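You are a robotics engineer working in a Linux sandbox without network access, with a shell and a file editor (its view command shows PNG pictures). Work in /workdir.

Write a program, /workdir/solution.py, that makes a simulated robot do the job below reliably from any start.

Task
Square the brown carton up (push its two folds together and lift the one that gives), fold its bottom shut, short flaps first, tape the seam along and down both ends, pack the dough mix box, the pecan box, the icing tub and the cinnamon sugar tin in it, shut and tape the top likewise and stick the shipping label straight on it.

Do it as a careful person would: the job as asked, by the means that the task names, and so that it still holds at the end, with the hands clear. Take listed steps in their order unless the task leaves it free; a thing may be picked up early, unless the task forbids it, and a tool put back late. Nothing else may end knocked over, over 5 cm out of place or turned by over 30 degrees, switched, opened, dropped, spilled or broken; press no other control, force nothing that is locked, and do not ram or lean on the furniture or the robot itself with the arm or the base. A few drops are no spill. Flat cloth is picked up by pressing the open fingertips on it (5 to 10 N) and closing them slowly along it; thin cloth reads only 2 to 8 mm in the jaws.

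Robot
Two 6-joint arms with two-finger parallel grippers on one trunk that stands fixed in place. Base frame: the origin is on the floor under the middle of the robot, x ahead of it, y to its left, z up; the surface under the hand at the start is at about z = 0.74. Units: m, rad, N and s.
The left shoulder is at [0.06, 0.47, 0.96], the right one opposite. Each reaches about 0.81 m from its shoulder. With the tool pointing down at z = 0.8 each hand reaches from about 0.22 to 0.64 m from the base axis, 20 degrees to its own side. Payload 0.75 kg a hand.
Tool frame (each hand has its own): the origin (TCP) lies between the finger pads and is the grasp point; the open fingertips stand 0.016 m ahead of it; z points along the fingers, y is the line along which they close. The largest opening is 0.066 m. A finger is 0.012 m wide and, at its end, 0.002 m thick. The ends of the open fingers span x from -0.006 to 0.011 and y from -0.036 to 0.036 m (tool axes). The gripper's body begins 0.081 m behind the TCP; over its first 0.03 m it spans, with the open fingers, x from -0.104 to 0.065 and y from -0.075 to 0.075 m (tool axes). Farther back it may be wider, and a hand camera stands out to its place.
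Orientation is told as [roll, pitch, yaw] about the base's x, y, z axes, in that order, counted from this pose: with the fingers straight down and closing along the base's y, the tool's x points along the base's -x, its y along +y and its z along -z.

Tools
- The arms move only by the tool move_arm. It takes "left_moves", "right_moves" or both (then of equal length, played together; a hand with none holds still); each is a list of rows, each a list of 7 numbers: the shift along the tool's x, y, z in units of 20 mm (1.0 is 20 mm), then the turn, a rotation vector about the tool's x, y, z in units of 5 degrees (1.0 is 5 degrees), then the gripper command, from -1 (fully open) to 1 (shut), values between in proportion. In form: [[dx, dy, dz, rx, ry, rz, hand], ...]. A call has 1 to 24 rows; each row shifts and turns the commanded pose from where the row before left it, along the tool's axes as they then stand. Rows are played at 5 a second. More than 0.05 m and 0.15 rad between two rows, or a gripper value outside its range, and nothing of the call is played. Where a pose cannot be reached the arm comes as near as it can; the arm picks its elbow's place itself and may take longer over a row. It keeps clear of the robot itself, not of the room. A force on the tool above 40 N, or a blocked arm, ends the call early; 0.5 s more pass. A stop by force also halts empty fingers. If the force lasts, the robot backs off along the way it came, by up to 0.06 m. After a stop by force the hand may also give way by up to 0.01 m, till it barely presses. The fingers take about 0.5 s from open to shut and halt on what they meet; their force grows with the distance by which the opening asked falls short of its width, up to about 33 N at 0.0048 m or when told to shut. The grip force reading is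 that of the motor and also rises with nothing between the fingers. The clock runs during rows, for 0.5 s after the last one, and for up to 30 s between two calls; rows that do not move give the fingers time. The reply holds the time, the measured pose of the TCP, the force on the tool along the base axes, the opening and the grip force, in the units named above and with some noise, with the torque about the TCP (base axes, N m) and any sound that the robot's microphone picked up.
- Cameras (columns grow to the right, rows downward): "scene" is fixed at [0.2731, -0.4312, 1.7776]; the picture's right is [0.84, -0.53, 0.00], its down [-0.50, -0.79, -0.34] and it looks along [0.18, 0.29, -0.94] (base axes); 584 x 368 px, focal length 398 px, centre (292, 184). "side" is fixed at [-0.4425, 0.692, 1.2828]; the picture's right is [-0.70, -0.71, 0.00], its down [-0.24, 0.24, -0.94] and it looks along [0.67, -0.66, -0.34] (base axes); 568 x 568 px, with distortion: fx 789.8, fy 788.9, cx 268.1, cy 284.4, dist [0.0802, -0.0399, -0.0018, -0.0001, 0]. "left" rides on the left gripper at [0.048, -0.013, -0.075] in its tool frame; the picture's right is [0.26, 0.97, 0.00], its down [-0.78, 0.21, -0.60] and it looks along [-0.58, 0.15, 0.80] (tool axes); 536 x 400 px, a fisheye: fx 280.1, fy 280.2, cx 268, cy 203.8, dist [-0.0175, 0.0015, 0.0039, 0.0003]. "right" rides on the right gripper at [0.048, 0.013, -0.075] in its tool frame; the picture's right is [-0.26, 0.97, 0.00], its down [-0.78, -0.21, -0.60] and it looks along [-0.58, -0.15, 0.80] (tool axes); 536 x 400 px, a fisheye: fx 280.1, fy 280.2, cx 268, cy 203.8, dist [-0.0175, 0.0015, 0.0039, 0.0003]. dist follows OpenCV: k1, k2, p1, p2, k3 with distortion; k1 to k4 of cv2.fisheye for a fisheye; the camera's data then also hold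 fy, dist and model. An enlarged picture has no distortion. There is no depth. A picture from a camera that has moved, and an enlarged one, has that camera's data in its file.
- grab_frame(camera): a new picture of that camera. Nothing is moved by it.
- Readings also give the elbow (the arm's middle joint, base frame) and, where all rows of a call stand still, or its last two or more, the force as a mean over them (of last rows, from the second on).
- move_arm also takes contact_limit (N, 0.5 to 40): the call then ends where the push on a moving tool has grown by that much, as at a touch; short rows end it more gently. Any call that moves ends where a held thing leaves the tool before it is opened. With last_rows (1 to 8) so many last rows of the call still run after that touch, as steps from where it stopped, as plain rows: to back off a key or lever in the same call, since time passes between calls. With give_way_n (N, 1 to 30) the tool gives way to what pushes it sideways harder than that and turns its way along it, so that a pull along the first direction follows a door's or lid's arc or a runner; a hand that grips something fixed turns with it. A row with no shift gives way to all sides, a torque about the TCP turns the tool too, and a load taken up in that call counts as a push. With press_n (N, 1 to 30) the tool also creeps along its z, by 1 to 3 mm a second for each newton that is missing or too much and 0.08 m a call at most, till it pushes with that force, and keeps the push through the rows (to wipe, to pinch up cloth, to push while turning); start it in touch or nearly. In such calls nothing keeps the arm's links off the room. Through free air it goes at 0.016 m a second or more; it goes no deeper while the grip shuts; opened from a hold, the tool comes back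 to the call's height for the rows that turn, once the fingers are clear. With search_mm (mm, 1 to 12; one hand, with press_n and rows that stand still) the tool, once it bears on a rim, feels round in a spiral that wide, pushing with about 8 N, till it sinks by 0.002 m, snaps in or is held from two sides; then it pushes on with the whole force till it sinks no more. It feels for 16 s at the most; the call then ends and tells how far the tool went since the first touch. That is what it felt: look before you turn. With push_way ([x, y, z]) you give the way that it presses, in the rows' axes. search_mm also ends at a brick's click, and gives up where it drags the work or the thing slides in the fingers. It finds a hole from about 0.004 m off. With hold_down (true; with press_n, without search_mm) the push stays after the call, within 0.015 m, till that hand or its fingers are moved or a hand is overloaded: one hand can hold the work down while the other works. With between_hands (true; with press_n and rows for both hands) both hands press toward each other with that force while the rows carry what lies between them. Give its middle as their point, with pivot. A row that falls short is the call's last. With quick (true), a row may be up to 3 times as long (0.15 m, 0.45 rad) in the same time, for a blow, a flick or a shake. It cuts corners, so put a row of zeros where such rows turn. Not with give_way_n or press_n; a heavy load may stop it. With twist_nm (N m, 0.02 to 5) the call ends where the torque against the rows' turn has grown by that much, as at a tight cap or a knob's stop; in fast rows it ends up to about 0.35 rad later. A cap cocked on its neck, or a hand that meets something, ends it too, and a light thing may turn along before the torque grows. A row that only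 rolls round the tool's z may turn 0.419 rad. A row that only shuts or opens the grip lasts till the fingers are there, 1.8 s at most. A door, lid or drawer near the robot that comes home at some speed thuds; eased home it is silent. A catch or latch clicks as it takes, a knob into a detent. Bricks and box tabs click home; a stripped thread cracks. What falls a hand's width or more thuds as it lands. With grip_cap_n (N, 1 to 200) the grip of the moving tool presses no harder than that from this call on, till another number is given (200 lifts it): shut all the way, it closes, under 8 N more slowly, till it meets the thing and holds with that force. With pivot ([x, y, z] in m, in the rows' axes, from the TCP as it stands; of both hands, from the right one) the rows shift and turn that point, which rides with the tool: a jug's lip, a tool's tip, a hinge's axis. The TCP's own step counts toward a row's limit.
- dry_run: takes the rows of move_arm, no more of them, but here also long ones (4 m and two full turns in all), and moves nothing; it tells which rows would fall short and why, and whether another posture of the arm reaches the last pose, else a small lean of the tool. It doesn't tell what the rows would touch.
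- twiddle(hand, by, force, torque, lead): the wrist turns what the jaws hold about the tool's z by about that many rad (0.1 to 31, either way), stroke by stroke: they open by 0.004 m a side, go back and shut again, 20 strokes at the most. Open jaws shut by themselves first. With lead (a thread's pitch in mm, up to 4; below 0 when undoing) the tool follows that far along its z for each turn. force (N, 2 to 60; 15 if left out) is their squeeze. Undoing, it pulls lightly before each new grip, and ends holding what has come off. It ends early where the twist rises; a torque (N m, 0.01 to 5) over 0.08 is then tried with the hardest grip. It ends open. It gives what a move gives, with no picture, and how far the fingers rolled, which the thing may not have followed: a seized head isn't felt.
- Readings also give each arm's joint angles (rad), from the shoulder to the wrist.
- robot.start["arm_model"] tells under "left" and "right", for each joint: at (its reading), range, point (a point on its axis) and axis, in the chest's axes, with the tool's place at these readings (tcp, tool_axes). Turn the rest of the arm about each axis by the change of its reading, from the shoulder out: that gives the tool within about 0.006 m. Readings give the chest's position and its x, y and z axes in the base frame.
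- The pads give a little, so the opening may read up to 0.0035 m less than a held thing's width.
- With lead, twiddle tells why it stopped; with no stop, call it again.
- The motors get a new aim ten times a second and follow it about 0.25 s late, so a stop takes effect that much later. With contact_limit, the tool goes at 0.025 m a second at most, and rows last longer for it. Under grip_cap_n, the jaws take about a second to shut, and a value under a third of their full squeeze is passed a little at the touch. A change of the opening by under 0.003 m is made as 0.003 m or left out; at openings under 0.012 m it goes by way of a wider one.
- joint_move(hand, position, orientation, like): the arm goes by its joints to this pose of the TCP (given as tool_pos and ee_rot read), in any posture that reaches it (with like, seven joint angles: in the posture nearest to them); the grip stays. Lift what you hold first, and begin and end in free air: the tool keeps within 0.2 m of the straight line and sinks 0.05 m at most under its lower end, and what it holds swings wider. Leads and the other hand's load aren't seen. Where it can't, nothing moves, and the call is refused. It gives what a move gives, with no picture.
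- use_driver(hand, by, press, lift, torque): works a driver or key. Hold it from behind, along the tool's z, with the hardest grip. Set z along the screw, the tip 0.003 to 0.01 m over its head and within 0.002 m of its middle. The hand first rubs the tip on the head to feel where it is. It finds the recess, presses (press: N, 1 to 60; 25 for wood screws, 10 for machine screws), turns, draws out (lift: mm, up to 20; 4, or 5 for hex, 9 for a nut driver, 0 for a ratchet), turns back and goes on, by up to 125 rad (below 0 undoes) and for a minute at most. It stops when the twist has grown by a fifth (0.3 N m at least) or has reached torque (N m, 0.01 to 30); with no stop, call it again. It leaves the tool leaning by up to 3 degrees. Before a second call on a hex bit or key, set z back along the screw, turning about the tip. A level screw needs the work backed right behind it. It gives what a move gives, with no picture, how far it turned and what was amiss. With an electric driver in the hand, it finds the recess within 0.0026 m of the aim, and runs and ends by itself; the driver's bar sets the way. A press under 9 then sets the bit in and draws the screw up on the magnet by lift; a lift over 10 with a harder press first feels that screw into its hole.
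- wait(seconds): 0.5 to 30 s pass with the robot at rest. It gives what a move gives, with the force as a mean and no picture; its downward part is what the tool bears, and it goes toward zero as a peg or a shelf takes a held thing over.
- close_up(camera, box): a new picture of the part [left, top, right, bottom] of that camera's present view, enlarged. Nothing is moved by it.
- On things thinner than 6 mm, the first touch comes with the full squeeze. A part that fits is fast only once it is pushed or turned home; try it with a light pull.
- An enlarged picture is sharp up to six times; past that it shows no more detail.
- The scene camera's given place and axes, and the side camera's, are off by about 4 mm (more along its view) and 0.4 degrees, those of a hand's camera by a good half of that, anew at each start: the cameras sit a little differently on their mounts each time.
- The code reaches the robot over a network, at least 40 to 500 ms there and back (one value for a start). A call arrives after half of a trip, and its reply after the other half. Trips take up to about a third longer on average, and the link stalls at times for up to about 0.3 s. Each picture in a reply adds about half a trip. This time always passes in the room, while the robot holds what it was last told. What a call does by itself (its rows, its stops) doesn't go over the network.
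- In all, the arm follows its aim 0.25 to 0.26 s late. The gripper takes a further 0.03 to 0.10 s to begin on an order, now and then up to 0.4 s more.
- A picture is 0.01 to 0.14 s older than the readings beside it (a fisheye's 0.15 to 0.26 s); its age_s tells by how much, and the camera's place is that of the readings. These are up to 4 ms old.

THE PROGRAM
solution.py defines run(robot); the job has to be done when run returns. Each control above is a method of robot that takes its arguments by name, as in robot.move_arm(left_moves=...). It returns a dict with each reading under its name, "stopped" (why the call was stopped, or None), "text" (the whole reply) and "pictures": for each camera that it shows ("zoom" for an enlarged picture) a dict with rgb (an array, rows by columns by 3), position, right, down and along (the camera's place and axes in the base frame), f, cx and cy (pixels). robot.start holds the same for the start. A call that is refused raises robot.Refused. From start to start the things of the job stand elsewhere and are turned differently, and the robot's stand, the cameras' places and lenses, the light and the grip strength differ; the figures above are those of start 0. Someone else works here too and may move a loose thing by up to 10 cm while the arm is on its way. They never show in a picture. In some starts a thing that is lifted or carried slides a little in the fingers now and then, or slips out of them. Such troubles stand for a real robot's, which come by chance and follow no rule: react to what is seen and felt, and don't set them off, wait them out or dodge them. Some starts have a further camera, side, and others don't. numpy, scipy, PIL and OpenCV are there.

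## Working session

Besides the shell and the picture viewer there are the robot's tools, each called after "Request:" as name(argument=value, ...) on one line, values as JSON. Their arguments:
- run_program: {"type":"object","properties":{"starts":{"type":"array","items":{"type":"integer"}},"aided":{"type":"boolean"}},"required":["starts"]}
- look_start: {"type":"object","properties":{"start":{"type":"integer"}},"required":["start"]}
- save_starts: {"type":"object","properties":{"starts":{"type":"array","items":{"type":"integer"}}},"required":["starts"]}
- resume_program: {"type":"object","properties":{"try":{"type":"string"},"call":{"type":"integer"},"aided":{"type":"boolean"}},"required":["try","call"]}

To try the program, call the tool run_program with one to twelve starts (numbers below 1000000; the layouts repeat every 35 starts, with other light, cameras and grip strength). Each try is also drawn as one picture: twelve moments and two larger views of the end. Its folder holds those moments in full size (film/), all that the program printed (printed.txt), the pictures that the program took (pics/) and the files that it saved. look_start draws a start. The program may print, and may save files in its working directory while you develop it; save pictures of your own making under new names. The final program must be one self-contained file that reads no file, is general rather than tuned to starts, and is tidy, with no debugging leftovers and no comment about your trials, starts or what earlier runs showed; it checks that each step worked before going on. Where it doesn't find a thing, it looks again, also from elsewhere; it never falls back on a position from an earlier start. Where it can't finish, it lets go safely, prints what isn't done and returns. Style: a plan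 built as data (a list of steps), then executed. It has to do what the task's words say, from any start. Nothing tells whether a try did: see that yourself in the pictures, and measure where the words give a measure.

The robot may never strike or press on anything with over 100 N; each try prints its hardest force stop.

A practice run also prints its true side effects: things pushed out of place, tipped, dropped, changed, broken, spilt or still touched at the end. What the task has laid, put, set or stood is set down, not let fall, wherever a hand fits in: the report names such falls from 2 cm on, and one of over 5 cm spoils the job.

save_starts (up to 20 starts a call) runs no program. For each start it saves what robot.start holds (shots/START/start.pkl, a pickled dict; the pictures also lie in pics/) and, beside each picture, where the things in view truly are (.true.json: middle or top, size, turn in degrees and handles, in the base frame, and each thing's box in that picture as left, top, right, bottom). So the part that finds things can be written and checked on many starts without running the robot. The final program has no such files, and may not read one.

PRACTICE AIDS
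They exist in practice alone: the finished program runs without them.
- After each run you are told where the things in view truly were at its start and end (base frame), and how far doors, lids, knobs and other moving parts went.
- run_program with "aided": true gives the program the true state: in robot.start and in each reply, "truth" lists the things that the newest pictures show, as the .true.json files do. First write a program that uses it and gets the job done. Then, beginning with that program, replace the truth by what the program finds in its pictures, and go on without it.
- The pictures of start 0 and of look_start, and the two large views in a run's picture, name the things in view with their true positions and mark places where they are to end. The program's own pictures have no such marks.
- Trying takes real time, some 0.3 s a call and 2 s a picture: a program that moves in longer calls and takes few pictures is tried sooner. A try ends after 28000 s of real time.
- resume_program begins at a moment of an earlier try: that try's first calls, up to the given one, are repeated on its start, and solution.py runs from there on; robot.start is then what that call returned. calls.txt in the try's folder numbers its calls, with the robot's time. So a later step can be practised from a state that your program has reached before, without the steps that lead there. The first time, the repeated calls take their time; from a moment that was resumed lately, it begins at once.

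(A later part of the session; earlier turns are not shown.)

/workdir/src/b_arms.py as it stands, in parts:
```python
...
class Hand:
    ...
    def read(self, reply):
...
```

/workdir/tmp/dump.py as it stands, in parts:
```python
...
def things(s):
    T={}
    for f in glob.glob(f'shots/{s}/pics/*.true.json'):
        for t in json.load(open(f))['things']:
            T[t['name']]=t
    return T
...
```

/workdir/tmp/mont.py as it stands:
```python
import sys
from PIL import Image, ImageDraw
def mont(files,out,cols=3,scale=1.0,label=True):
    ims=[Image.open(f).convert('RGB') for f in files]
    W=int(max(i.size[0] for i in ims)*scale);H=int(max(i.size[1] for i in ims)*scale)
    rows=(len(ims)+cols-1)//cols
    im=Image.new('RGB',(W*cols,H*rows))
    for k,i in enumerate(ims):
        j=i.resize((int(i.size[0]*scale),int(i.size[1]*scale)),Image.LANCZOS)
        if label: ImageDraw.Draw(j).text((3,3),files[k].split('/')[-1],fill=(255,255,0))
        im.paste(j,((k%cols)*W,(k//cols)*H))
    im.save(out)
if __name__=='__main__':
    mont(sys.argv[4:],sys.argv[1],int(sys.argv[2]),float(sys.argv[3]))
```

```bash
cd /workdir && ls && cat src/a_geom.py src/b_arms.py src/dev.py
```

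```text
pics
runs
shots
solution.py
src
start0
tmp
import numpy as np
import cv2
from scipy.spatial.transform import Rotation
from scipy.optimize import least_squares

DEG = np.pi / 180
UP = np.array([0.0, 0.0, 1.0])
JOINTS = [0, 1, 3, 4, 5, 6]
TOOL_DOWN = np.diag([-1.0, 1.0, -1.0])


def vec(*a):
    return np.array(a, float)


def unit(v):
    v = np.asarray(v, float)
    return v / np.linalg.norm(v)


def turn(axis, degrees):
    return Rotation.from_rotvec(unit(axis) * degrees * DEG).as_matrix()


def rotvec(R):
    return Rotation.from_matrix(R).as_rotvec()


def rotmat(v):
    return Rotation.from_rotvec(v).as_matrix()


def frame(z, y=None, x=None):
    """Tool axes with the fingers along z, and y (or x) as near the given direction as may be."""
    z = unit(z)
    if y is not None:
        y = unit(y - z * np.dot(y, z))
        x = np.cross(y, z)
    else:
        x = unit(x - z * np.dot(x, z))
        y = np.cross(z, x)
    return np.column_stack([x, y, z])


class Chain:
    """Closed-form kinematics of one arm, with its sizes taken from the robot's arm model."""

    def __init__(self, model, chest):
        at, limits = np.array(model['at'])[JOINTS], np.array(model['range'])[JOINTS]
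        points, axes = np.array(model['point'])[JOINTS] + chest, np.array(model['axis'])[JOINTS]
        self.shoulder, elbow, wrist = points[1], points[2], points[4]
        self.upper = np.linalg.norm(elbow - self.shoulder)
        self.fore = np.linalg.norm(wrist - elbow)
        self.palm = np.linalg.norm(np.array(model['tcp']) + chest - wrist)
        self.crook = np.arccos((elbow - self.shoulder)[2] / self.upper) * np.sign(
            np.dot(elbow - self.shoulder, np.cross(axes[1], UP))) - at[1]
        self.sign = np.sign(vec(axes[0][2], 1, 1, np.dot(axes[3], wrist - elbow), 1,
                                np.dot(axes[5], model['tool_axes'][2])))
        self.low, self.high = limits.T

    def forward(self, q):
        """Tool position and axes, wrist and elbow for (an array of) joint angles."""
        a = np.asarray(q, float) * self.sign

        def link(pitch):
            return np.stack([np.cos(a[..., 0]) * np.sin(pitch), np.sin(a[..., 0]) * np.sin(pitch), np.cos(pitch)], -1)

        elbow = self.shoulder + self.upper * link(a[..., 1] + self.crook)
        wrist = elbow + self.fore * link(a[..., 1] + a[..., 2])
        R = (Rotation.from_euler('ZY', np.stack([a[..., 0], a[..., 1] + a[..., 2]], -1))
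             * Rotation.from_euler('ZYZ', a[..., 3:])).as_matrix()
        return wrist + self.palm * R[..., 2], R, wrist, elbow

    def inverse(self, p, R, flipped=False):
        """Joint angles for (arrays of) poses, and the room they leave to the ends of the reach and the joints."""
        p, R = np.asarray(p, float), np.asarray(R, float)
        w = p - self.palm * R[..., 2] - self.shoulder
        out, span = np.hypot(w[..., 0], w[..., 1]), np.linalg.norm(w, axis=-1)
        knee = np.arccos(np.clip((span ** 2 - self.upper ** 2 - self.fore ** 2) / (2 * self.upper * self.fore), -1, 1))
        lean = np.arctan2(out, w[..., 2]) - np.arctan2(self.fore * np.sin(knee), self.upper + self.fore * np.cos(knee))
        head = np.arctan2(w[..., 1], w[..., 0])
        M = np.swapaxes(Rotation.from_euler('ZY', np.stack([head, lean + knee], -1)).as_matrix(), -1, -2) @ R
        s = -1.0 if flipped else 1.0
        q = self.sign * np.stack([head, lean - self.crook, knee + self.crook,
                                  np.arctan2(s * M[..., 1, 2], s * M[..., 0, 2]),
                                  s * np.arccos(np.clip(M[..., 2, 2], -1, 1)),
                                  np.arctan2(s * M[..., 2, 1], -s * M[..., 2, 0])], -1)
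        room = np.minimum(q - self.low, self.high - q).min(-1)
        return q, np.minimum(room, 15 * (self.upper + self.fore - span))

    def nearest(self, p, R, near):
        """The joint angles for one pose that lie nearest to given ones."""
        return min((self.inverse(p, R, f) for f in (False, True)), key=lambda s: np.abs(s[0] - near).sum())


class View:
    """A picture with its camera."""

    def __init__(self, pic):
        self.rgb = np.asarray(pic['rgb'], np.uint8) if 'rgb' in pic else None
        self.p = np.array(pic['position'], float)
        u, _, vt = np.linalg.svd(np.column_stack([pic['right'], pic['down'], pic['along']]))
        self.R = u @ vt
        self.f = vec(pic['f'], pic.get('fy', pic['f']))
        self.c = vec(pic['cx'], pic['cy'])
        self.fish = pic.get('model') == 'fisheye'
        self.k = np.array(pic.get('dist', [0] * 5), float)

    def bend(self, a):
        k = self.k
        return a * (1 + k[0] * a ** 2 + k[1] * a ** 4 + k[2] * a ** 6 + k[3] * a ** 8)

    def project(self, P):
        c = (np.asarray(P, float) - self.p) @ self.R
        if self.fish:
            r = np.hypot(c[..., 0], c[..., 1]) + 1e-12
            xy = c[..., :2] * (self.bend(np.minimum(np.arctan2(r, c[..., 2]), 1.7)) / r)[..., None]
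        else:
            xy = c[..., :2] / np.maximum(c[..., 2:], 1e-6)
            r2 = (xy ** 2).sum(-1, keepdims=True)
            xy = xy * (1 + self.k[0] * r2 + self.k[1] * r2 ** 2)
        return xy * self.f + self.c - 0.5

    def ray(self, uv):
        xy = (np.asarray(uv, float) + 0.5 - self.c) / self.f
        r = np.linalg.norm(xy, axis=-1, keepdims=True) + 1e-12
        a = r.copy()
        if self.fish:
            for _ in range(5):
                a = a * r / self.bend(a)
            c = np.concatenate([xy / r * np.sin(a), np.cos(a)], -1)
        else:
            for _ in range(5):
                a = r / (1 + self.k[0] * a ** 2 + self.k[1] * a ** 4)
            c = np.concatenate([xy / r * a, np.ones_like(a)], -1)
        return (c / np.linalg.norm(c, axis=-1, keepdims=True)) @ self.R.T

    def on_level(self, uv, z):
        d = self.ray(uv)
        return self.p + d * ((z - self.p[2]) / d[..., 2:])


class Unfinished(Exception):
    """A step could not be completed."""


OPEN, SHUT = -1.0, 1.0
HANDS = ('left', 'right')


def jaw(width):
    """The gripper command for an opening."""
    return float(np.clip(1 - 2 * width / 0.066, -1, 1))


class Hand:
    """What is known of one arm: its aim, its readings and its kinematics."""

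    def __init__(self, name, start):
        self.name = name
        self.chain = Chain(start['arm_model'][name], np.array(start['chest position']))
        self.read(start)
        self.aim_p, self.aim_R, self.grip = self.p.copy(), self.R.copy(), OPEN

    def read(self, reply):
        n = self.name
        self.p = np.array(reply[n + '_tool_pos'])
        self.R = Rotation.from_euler('xyz', reply[n + '_ee_rot']).as_matrix() @ TOOL_DOWN
        self.q = np.array(reply[n + '_joint angles'])[JOINTS]
        self.force = np.array(reply[n + '_ft_force'])
        self.width = reply[n + '_gripper_width']


class Arms:
    """Moves the hands through poses given in the base frame."""

    def __init__(self, robot):
        self.robot = robot
        self.left, self.right = (Hand(n, robot.start) for n in HANDS)
        self.reply = robot.start

    def take(self, reply):
        self.reply = reply
        self.left.read(reply)
        self.right.read(reply)
        return reply['stopped'] or ('out of reach' if 'out of reach' in reply['text'] else None)

    def play(self, paths, **options):
        """Play equally long lists of (position, axes, grip), one entry a row."""
        count = len(next(iter(paths.values())))
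        for first in range(0, count, 24):
            rows = {}
            for hand, path in paths.items():
                rows[hand.name + '_moves'] = out = []
                for p, R, grip in path[first:first + 24]:
                    shift = hand.aim_R.T @ (p - hand.aim_p) / 0.02
                    twist = rotvec(hand.aim_R.T @ R) / (5 * DEG)
                    out.append([float(v) for v in (*shift, *twist, grip)])
                    hand.aim_p, hand.aim_R, hand.grip = np.array(p), np.array(R), grip
            stopped = self.take(self.robot.move_arm(**rows, **options))
            if stopped:
                for hand in paths:
                    hand.aim_p, hand.aim_R = hand.p.copy(), hand.R.copy()
                return stopped
        return None

    def move(self, left=None, right=None, step=0.03, spin=7.0, **options):
        """Go through waypoints (position, axes[, grip]); both hands pass theirs together."""
        ways = {h: (w if isinstance(w, list) else [w])
                for h, w in ((self.left, left), (self.right, right)) if w is not None}
        at = {h: (h.aim_p, h.aim_R, h.grip) for h in ways}
        paths = {h: [] for h in ways}
        for k in range(max(len(w) for w in ways.values())):
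            to = {h: (*w[k], at[h][2])[:3] if k < len(w) else at[h] for h, w in ways.items()}
            twist = {h: rotvec(at[h][1].T @ to[h][1]) for h in ways}
            n = max(max(1, np.linalg.norm(to[h][0] - at[h][0]) / step,
                        np.linalg.norm(twist[h]) / (spin * DEG)) for h in ways)
            n = int(np.ceil(n - 1e-6))
            for h in ways:
                (p, R, _), (p1, _, grip) = at[h], to[h]
                paths[h] += [(p + (p1 - p) * i / n, R @ rotmat(twist[h] * i / n), grip) for i in range(1, n + 1)]
            at = to
        return self.play(paths, **options)

    def swing(self, hand, *postures, pace=0.11):
        """Go through postures (joint angles) on straight lines in the joints' space."""
        q, path = hand.chain.nearest(hand.aim_p, hand.aim_R, hand.q)[0], []
        for goal in postures:
            p, R, _, _ = hand.chain.forward(np.linspace(q, goal, 50))
            turned = Rotation.from_matrix(R[1:] @ np.swapaxes(R[:-1], 1, 2)).magnitude().max() * 49
            moved = np.linalg.norm(np.diff(p, axis=0), axis=1).max() * 49
            n = int(np.ceil(max(1, turned / pace, moved / (0.35 * pace), np.abs(goal - q).max() / (1.5 * pace))))
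            p, R, _, _ = hand.chain.forward(np.linspace(q, goal, n + 1)[1:])
            path += [(a, b, hand.grip) for a, b in zip(p, R)]
            q = goal
        return self.play({hand: path})

    def grip(self, hand, value, **options):
        return self.play({hand: [(hand.aim_p, hand.aim_R, value)] * 2}, **options)

    def look(self, camera):
        return View(self.robot.grab_frame(camera=camera)['pictures'][camera])

    def zoom(self, camera, box):
        return View(self.robot.close_up(camera=camera, box=[float(v) for v in box])['pictures']['zoom'])


np.set_printoptions(precision=4, suppress=True, linewidth=200)
LOG=open('log.txt','a')
def log(*a):
    print(*a,file=LOG,flush=True)
def truth(r,name):
    for t in r.get('truth',[]):
        if t['name']==name: return t
def zoom_at(A,cam,view,P,half):
    u,v=view.project(P); H,W=view.rgb.shape[:2]
    hw=half; hh=half*H/W
    u=np.clip(u,hw,W-hw); v=np.clip(v,hh,H-hh)
    return A.zoom(cam,[u-hw,v-hh,u+hw,v+hh])
def brief(r):
    o=[]
    for t in r.get('truth',[]):
        n=t['name']
        if n=='brown carton': o.append(f"BOX{t['centre']} yaw{t['yaw']} tilt{t['tilt']}")
        elif 'now' in t: o.append(''.join(w[0] if w!='back' else 'K' for w in n.split()[2:])+'=%g'%t['now'])
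        elif 'gun' in n: o.append(f"GUN{t['centre']} yaw{t['yaw']} tilt{t['tilt']}")
        elif 'tape' in n: o.append(str(t))
    return ' '.join(sorted(o))
def state(A,tag):
    s=f"{tag} t={A.reply['t']} "
    for h in (A.left,A.right):
        s+=f"| {h.name[0]} p={np.round(h.p*1000).astype(int)} e={np.round((h.p-h.aim_p)*1000).astype(int)} F={np.round(h.force).astype(int)} w={h.width*1000:.1f} "
    log(s,A.reply['stopped'] or '',[l for l in A.reply['text'].split('\n') if 'sound' in l or 'short' in l or 'heard' in l] or '')
    log('     ',brief(A.reply))
def snap(A,tag,cams=('side',)):
    for c in cams:
        r=A.robot.grab_frame(camera=c)
    log('  snap',tag,brief(r))
    return r
```

```bash
cd /workdir && cat src/exp3.py && cat tmp/show.sh tmp/util.py tmp/dump.py && ls runs
```

```text
def run(robot):
    A=Arms(robot); L,R=A.left,A.right
    t=truth(robot.start,'brown carton'); c=np.array(t['centre']); c[2]=0.74
    u=turn(UP,t['yaw'])@vec(-1,0,0); v=np.cross(u,UP)
    def P(a,b,w): return c+a*u+b*v+w*UP
    def lt(p,T):
        Rt=frame(-UP*np.cos(T*DEG)-u*np.sin(T*DEG),x=u); return (p-Rt@vec(0.004,0,0.016),Rt,SHUT)
    def rt(p,T):
        Rt=frame(-UP*np.cos(T*DEG)+u*np.sin(T*DEG),y=u); return (p-Rt@vec(0.004,-0.033,0.016),Rt,OPEN)
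    A.move(left=lt(P(0.135,0,0.2),15),right=rt(P(-0.305,-0.02,0.2),27)); state(A,'above')
    A.move(left=lt(P(0.135,0,0.03),15),right=rt(P(-0.305,-0.02,0.03),27)); state(A,'near')
    A.move(left=lt(P(0.135,0,-0.004),15),right=rt(P(-0.305,-0.02,-0.004),27),step=0.01); state(A,'down')
    snap(A,'down',('side','left','right'))
    A.move(left=lt(P(0.118,0,-0.002),15),right=rt(P(-0.280,-0.02,0.0),27),step=0.005); state(A,'push')
    snap(A,'push',('side','left','right'))
    for g,T,s in ((8,15,0),(15,15,0),(25,15,0),(40,20,0.01),(55,30,0.03),(70,40,0.05),(85,48,0.07),(95,48,0.07)):
        A.move(left=lt(P(0.118-s,0,0.002),T),right=rt(P(-0.11-s-0.17*np.cos(g*DEG),-0.02,0.17*np.sin(g*DEG)-0.005),27),step=0.008); state(A,'g%d'%g)
        snap(A,'g%d'%g)
    A.move(right=rt(P(-0.28,-0.02,0.2),27),step=0.01); state(A,'back')
    snap(A,'back')
    A.take(robot.wait(seconds=10)); state(A,'waited')
    snap(A,'waited',('side','scene'))
#!/bin/bash
# show.sh cam n cols scale [run]
cd /workdir; d=${5:-$(ls -d runs/* | tail -1)}; date +%T; grep -v snap $d/log.txt | paste -sd'\n' | awk '/^     /{printf " %s\n",$0;next}{printf "%s",$0}' | sed 's/  */ /g'; echo
python3 tmp/mont.py tmp/a.png $3 $4 $(ls $d/pics/*$1.png | tail -$2)
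import sys,json,glob,os
exec(open('/workdir/src/a_geom.py').read())
from PIL import Image
np.set_printoptions(precision=4, suppress=True, linewidth=200)
def load(f):
    d=json.load(open(f.replace('.png','.json'))); d['rgb']=np.array(Image.open(f).convert('RGB')); return View(d)
def rect(v,c,yaw,z,xr,yr,res,grid=0.02):
    xs=np.arange(xr[0],xr[1],res); ys=np.arange(yr[1],yr[0],-res)
    X,Y=np.meshgrid(xs,ys); P=np.stack([X,Y,0*X],-1)@turn(UP,yaw).T+vec(c[0],c[1],z)
    uv=v.project(P).astype(np.float32)
    im=cv2.remap(v.rgb,uv[...,0],uv[...,1],cv2.INTER_CUBIC)
    if grid:
        o=im.copy()
        for g in np.arange(-1,1,grid):
            i=int(round((g-xr[0])/res)); j=int(round((yr[1]-g)/res))
            if 0<=i<im.shape[1]: o[:,i]=(0,255,255); cv2.putText(o,'%d'%round(g*1000),(i+2,12),0,0.4,(255,255,0))
            if 0<=j<im.shape[0]: o[j]=(0,255,255); cv2.putText(o,'%d'%round(g*1000),(2,j-2),0,0.4,(255,255,0))
        im=cv2.addWeighted(im,0.4,o,0.6,0)
    return im
def last(): return sorted(glob.glob('/workdir/runs/*'))[-1]
import json,glob,pickle,sys
def things(s):
    T={}
    for f in glob.glob(f'shots/{s}/pics/*.true.json'):
        for t in json.load(open(f))['things']:
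            T[t['name']]=t
    return T
if __name__=='__main__':
    for s in [1,2]:
        for k,t in things(s).items():
            t=dict(t); t.pop('box',None); print(t)
        print()
    for s in range(35):
        T=things(s)
        d=pickle.load(open(f'shots/{s}/start.pkl','rb'))
        o=f'{s} '
        for n in ['brown carton','tape gun','label feeder','packing board']:
            if n in T: o+=f"{n[:6]} {T[n]['centre']} {T[n]['yaw']} | "
        print(o, T['brown carton']['size'] if 'brown carton' in T else None, list(d['pictures'].keys()))
003_start4
004_start6
005_start14
006_start14
007_start11
008_start4
009_start4
010_start4
011_start24
012_start24
```

```bash
cd /workdir && python3 -c "
exec(open('tmp/dump.py').read().split('if __name__')[0])
for k,t in things(24).items():
    t=dict(t); t.pop('box',None); print(t)
"; cat runs/011_start24/log.txt | head -60
```

```text
{'name': 'brown carton', 'centre': [0.382, -0.01, 0.742], 'size': [0.24, 0.111, 0.004], 'yaw': -92.0, 'tilt': 0, 'foot_top_z': [0.74, 0.743]}
{'name': 'dough mix box', 'centre': [0.395, 0.377, 0.779], 'size': [0.11, 0.052, 0.068], 'yaw': -72.0, 'tilt': 0, 'foot_top_z': [0.745, 0.813]}
{'name': 'brown carton inside', 'top': [0.332, -0.008, 0.828], 'size': [0.228, 0.158], 'yaw': -92.0}
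{'name': 'pecan box', 'centre': [0.33, 0.262, 0.771], 'size': [0.09, 0.046, 0.052], 'yaw': -72.0, 'tilt': 0, 'foot_top_z': [0.745, 0.797]}
{'name': 'icing tub', 'centre': [0.302, 0.378, 0.774], 'size': [0.054, 0.054, 0.058], 'yaw': -75.0, 'tilt': 0, 'foot_top_z': [0.745, 0.803]}
{'name': 'cinnamon sugar tin', 'centre': [0.424, 0.265, 0.78], 'size': [0.046, 0.046, 0.07], 'yaw': -75.0, 'tilt': 0, 'foot_top_z': [0.745, 0.815]}
{'name': 'shipping label', 'centre': [0.524, 0.175, 0.815], 'size': [0.076, 0.114, 0.0], 'yaw': -99.0, 'tilt': 0, 'foot_top_z': [0.814, 0.816]}
{'name': 'brown carton left wall', 'centre': [0.383, 0.026, 0.749], 'moves': 'turns', 'axis': [-1.0, 0.04, 0.0], 'pivot': [0.38, -0.059, 0.75], 'now': 2.0, 'shut_open': [90.0, 0.0]}
{'name': 'brown carton left bottom flap', 'centre': [0.288, 0.029, 0.749], 'handles': [[0.253, 0.003, 0.75]], 'moves': 'turns', 'axis': [-0.04, -1.0, 0.03], 'pivot': [0.331, 0.027, 0.749], 'now': 0.0, 'shut_open': [90.0, 0.0]}
{'name': 'brown carton front bottom flap', 'centre': [0.283, -0.006, 0.742], 'handles': [[0.25, 0.034, 0.742]], 'moves': 'turns', 'axis': [0.04, 1.0, 0.0], 'pivot': [0.326, -0.007, 0.742], 'now': 0.0, 'shut_open': [90.0, 0.0]}
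{'name': 'packing board', 'centre': [0.361, 0.323, 0.742], 'size': [0.21, 0.16, 0.005], 'yaw': -75.0, 'tilt': 0, 'foot_top_z': [0.74, 0.745]}
{'name': 'brown carton back wall', 'centre': [0.375, -0.179, 0.752], 'moves': 'turns', 'axis': [-1.0, 0.04, 0.0], 'pivot': [0.371, -0.299, 0.75], 'now': 178.0, 'shut_open': [90.0, 0.0]}
{'name': 'brown carton back bottom flap', 'centre': [0.277, -0.176, 0.752], 'handles': [[0.24, -0.213, 0.752]], 'moves': 'turns', 'axis': [-0.04, -1.0, 0.0], 'pivot': [0.32, -0.177, 0.752], 'now': 0.0, 'shut_open': [90.0, 0.0]}
{'name': 'brown carton left top flap', 'centre': [0.478, 0.022, 0.749], 'handles': [[0.513, 0.021, 0.749]], 'moves': 'turns', 'axis': [0.04, 1.0, -0.03], 'pivot': [0.435, 0.024, 0.749], 'now': 0.0, 'shut_open': [90.0, 0.0]}
{'name': 'brown carton front top flap', 'centre': [0.481, -0.013, 0.742], 'handles': [[0.515, -0.015, 0.742]], 'moves': 'turns', 'axis': [-0.04, -1.0, 0.0], 'pivot': [0.437, -0.012, 0.742], 'now': 0.0, 'shut_open': [90.0, 0.0]}
{'name': 'brown carton back top flap', 'centre': [0.474, -0.183, 0.752], 'handles': [[0.509, -0.184, 0.752]], 'moves': 'turns', 'axis': [0.04, 1.0, 0.0], 'pivot': [0.431, -0.181, 0.752], 'now': 0.0, 'shut_open': [90.0, 0.0]}
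above t=3.4 | l p=[387 132 954] e=[ 0  6 -2] F=[-9  7 -1] w=0.0 | r p=[ 356 -290  967] e=[ 0  3 -2] F=[10  3  0] w=65.9   
      BOX[0.382, -0.01, 0.742] yaw-92.0 tilt0 Kbf=0 Ktf=0 Kw=178 fbf=0 ftf=0 lbf=0 ltf=0 lw=2
near t=5.2 | l p=[389 125 791] e=[2 0 5] F=[2 0 3] w=0.0 | r p=[ 360 -287  806] e=[4 5 7] F=[3 0 4] w=65.9   
      BOX[0.382, -0.01, 0.742] yaw-92.0 tilt0 Kbf=0 Ktf=0 Kw=178 fbf=0 ftf=0 lbf=0 ltf=0 lw=2
down t=6.5 | l p=[388 125 755] e=[1 0 3] F=[-1  2  4] w=0.0 | r p=[ 359 -288  774] e=[3 4 9] F=[-2 -4 15] w=65.9   
      BOX[0.382, -0.01, 0.742] yaw-92.0 tilt0 Kbf=0 Ktf=0 Kw=178 fbf=0 ftf=0 lbf=0 ltf=0 lw=2
  snap down BOX[0.382, -0.01, 0.742] yaw-92.0 tilt0 Kbf=0 Ktf=0 Kw=178 lbf=0 ltf=0 lw=2 rbf=-0 rtf=-0 rw=2
push t=8.6 | l p=[389 115 755] e=[3 7 0] F=[-7  8  4] w=0.0 | r p=[ 363 -284  774] e=[  6 -17   4] F=[-15 -23  26] w=65.9   
      BOX[0.382, -0.012, 0.742] yaw-92.0 tilt0 Kbf=0 Ktf=0 Kw=178 lbf=0 ltf=0 lw=2 rbf=-0 rtf=-0 rw=2
  snap push BOX[0.382, -0.014, 0.742] yaw-92.0 tilt0 Kbf=0 Ktf=0 Kw=178 ftf=0 lbf=0 ltf=0 lw=2 rbf=-0 rw=2
g8 t=10.0 | l p=[390 117 755] e=[ 4  9 -3] F=[-1  5  1] w=0.0 | r p=[ 356 -272  781] e=[-1 -7 -7] F=[ 0 -4 -9] w=65.9   
      BOX[0.384, -0.01, 0.744] yaw-94.0 tilt1 Kbf=0 Ktf=0 Kw=178 ftf=0 lbf=0 ltf=0 lw=2 rbf=-0 rw=2
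  snap g8 BOX[0.384, -0.01, 0.744] yaw-94.0 tilt1 Kbf=0 Ktf=0 Kw=178 ftf=0 lbf=0 ltf=0 lw=2 rbf=-0 rw=2
g15 t=11.3 | l p=[391 118 755] e=[ 5  9 -3] F=[-3  5  1] w=0.0 | r p=[ 357 -271  802] e=[ 0 -9 -7] F=[-2 -6 -8] w=65.9   
      BOX[0.384, -0.009, 0.75] yaw-93.0 tilt4 Kbf=0 Ktf=0 Kw=178 ftf=0 lbf=0 ltf=0 lw=2 rbf=-0 rw=2
  snap g15 BOX[0.384, -0.009, 0.75] yaw-93.0 tilt4 Kbf=0 Ktf=0 Kw=178 ftf=0 lbf=0 ltf=0 lw=2 rbf=-0 rw=2
g25 t=12.8 | l p=[392 119 755] e=[ 6 11 -3] F=[-2  7  2] w=0.0 | r p=[ 360 -266  827] e=[  2 -15  -9] F=[ -2 -10  -8] w=65.9   
      BOX[0.386, -0.007, 0.758] yaw-93.0 tilt8 Kbf=0 Ktf=0 Kw=178 ftf=0 lbf=0 ltf=0 lw=2 rbf=-0 rw=2
  snap g25 BOX[0.386, -0.007, 0.758] yaw-93.0 tilt8 Kbf=0 Ktf=0 Kw=178 ftf=0 lbf=0 ltf=0 lw=2 rbf=-0 rw=2
g40 t=14.6 | l p=[400 118 755] e=[15 18 -3] F=[2 7 2] w=0.0 | r p=[ 361 -252  866] e=[  3 -15  -8] F=[ -1 -10  -6] w=65.9   
      BOX[0.393, -0.006, 0.773] yaw-94.0 tilt15 Kbf=0 Ktf=0 Kw=178 ftf=0 lbf=0 ltf=0 lw=2 rbf=-0 rw=2
  snap g40 BOX[0.393, -0.006, 0.773] yaw-94.0 tilt15 Kbf=0 Ktf=0 Kw=178 ftf=0 lbf=0 ltf=0 lw=2 rbf=-0 rw=2
g55 t=16.2 | l p=[410 111 755] e=[25 29 -3] F=[ 1 14  5] w=0.0 | r p=[ 369 -250  896] e=[ 11 -25  -7] F=[ -3 -16  -3] w=65.9   
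      BOX[0.404, -0.011, 0.783] yaw-95.0 tilt19 Kbf=0 Ktf=0 Kw=178 lbf=0 ltf=0 lw=2 rbf=-0 rw=2
  snap g55 BOX[0.404, -0.011, 0.783] yaw-95.0 tilt19 Kbf=0 Ktf=0 Kw=178 lbf=0 ltf=0 lw=2 rbf=-0 rw=2
g70 t=17.7 | l p=[420  94 763] e=[35 29  6] F=[-4 15 14] w=0.0 | r p=[ 358 -210  922] e=[-1 -5 -2] F=[-9 -5 -2] w=65.9   
      BOX[0.406, -0.035, 0.759] yaw-100.0 tilt1 Kbf=-0 Ktf=-0 Kw=121.8 lbf=0 ltf=0 lw=58.2 rbf=-0 rw=58.2
  snap g70 BOX[0.404, -0.036, 0.758] yaw-101.0 tilt2 Kbf=-0 Ktf=-0 Kw=121.1 lbf=0 ltf=0 lw=58.9 rbf=-0 rw=58.9
g85 t=19.4 | l p=[422  70 770] e=[38 23 15] F=[-6 16 21] w=0.0 | r p=[ 360 -188  934] e=[ 0 -6  1] F=[-10  -7  -2] w=65.9   
      BOX[0.407, -0.059, 0.763] yaw-101.0 tilt2 Kbf=-0 Ktf=-0 Kw=101 fbf=0 lbf=0 ltf=0 lw=79 rbf=-0 rw=79
  snap g85 BOX[0.406, -0.06, 0.762] yaw-101.0 tilt2 Kbf=-0 Ktf=-0 Kw=100.7 fbf=0 lbf=0 ltf=0 lw=79.3 rbf=-0 rw=79.3
g95 t=21.3 | l p=[421  70 770] e=[37 22 14] F=[-3  2  1] w=0.0 | r p=[ 360 -164  933] e=[ -1 -12  -1] F=[-7 -9  0] w=65.9   
      BOX[0.405, -0.06, 0.76] yaw-101.0 tilt4 Kbf=0 Ktf=0 Kw=89.9 fbf=0 lbf=0 ltf=0 lw=90.1 rbf=-0 rw=90.1
  snap g95 BOX[0.406, -0.06, 0.76] yaw-101.0 tilt4 Kbf=0 Ktf=0 Kw=89.9 lbf=0 ltf=0 lw=90.1 rbf=-0 rtf=-0 rw=90.1
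back t=24.6 | l p=[421  69 770] e=[37 22 14] F=[-3  2  2] w=0.0 | r p=[ 358 -271  969] e=[ 1 -3 -1] F=[10  5 -1] w=65.9   
      BOX[0.405, -0.049, 0.742] yaw-99.0 tilt0 Kbf=0 Kw=154.5 fbf=0.1 ftf=0.4 lbf=0 ltf=0 lw=25.5 rw=25.5
  snap back BOX[0.405, -0.049, 0.742] yaw-99.0 tilt0 Kbf=0 Kw=154.5 fbf=0.1 ftf=0.4 lbf=0 ltf=0 lw=25.5 rw=25.5
waited t=35.2 | l p=[421  69 770] e=[37 22 15] F=[-1  0  0] w=0.0 | r p=[ 356 -271  968] e=[-1 -4 -1] F=[ 6  4 -1] w=65.9   
      BOX[0.405, -0.049, 0.742] yaw-99.0 tilt0 Kbf=0 Kw=154.5 fbf=0.1 ftf=0.4 lbf=0 ltf=0 lw=25.5 rw=25.5
  snap waited BOX[0.405, -0.049, 0.742] yaw-99.0 tilt0 Kbf=0 Kw=154.5 fbf=0.1 ftf=0.4 lbf=0 ltf=0 lw=25.5 rw=25.5
```

Request:
look_start(start=24)

```text
t: 0.0
left_tool_pos: [0.3659, 0.3811, 1.0228]
left_ee_rot: [0.003, 0.014, 0.0]
left_ft_force: [-0.4, 1.0, 0.2]
left_ft_torque: [-0.02, 0.04, 0.03]
left_gripper_width: 0.0659
left_finger_force: 0.0
left_joint angles: [0.283, -0.115, 0.0, 1.827, 0.002, 1.443, 0.281]
left_elbow: [0.083, 0.4629, 1.265]
right_tool_pos: [0.3485, -0.0499, 1.012]
right_ee_rot: [-0.014, 0.01, 0.005]
right_ft_force: [-1.0, 0.7, 0.3]
right_ft_torque: [0.0, 0.02, 0.01]
right_gripper_width: 0.0659
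right_finger_force: 0.1
right_joint angles: [0.969, 0.585, 0.0, 0.871, 0.002, 1.703, 0.963]
right_elbow: [0.1819, -0.293, 1.1769]
chest position: [-0.0, -0.0, 0.9601]
chest axes: [[1.0, 0.0, 0.0], [0.0, 1.0, 0.0], [0.0, 0.0, 1.0]]
pictures: runs/013_start24/pics/000_scene.png, runs/013_start24/pics/000_right.png, runs/013_start24/pics/000_left.png, runs/013_start24/pics/000_side.png
```

View /workdir/runs/013_start24/pics/000_side.png

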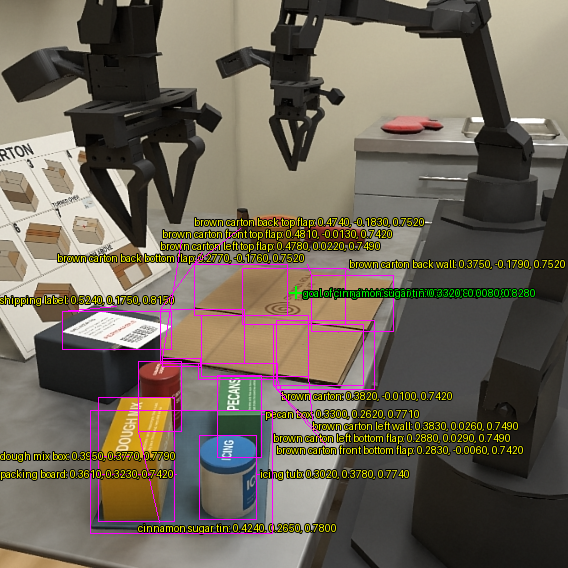

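View /workdir/runs/013_start24/pics/000_scene.png

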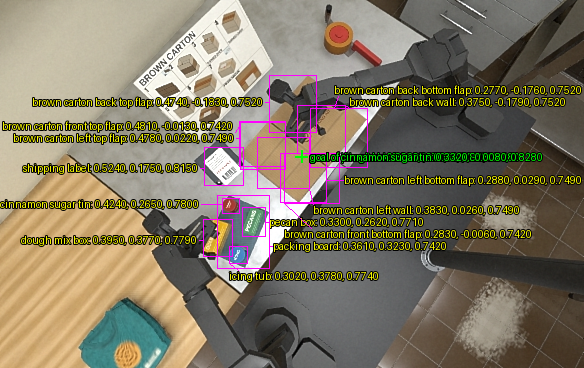

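```bash
cd /workdir && python3 tmp/mont.py tmp/a.png 4 0.6 $(ls runs/011_start24/pics/*side.png | tail -12)
```

```text
(no output)
```

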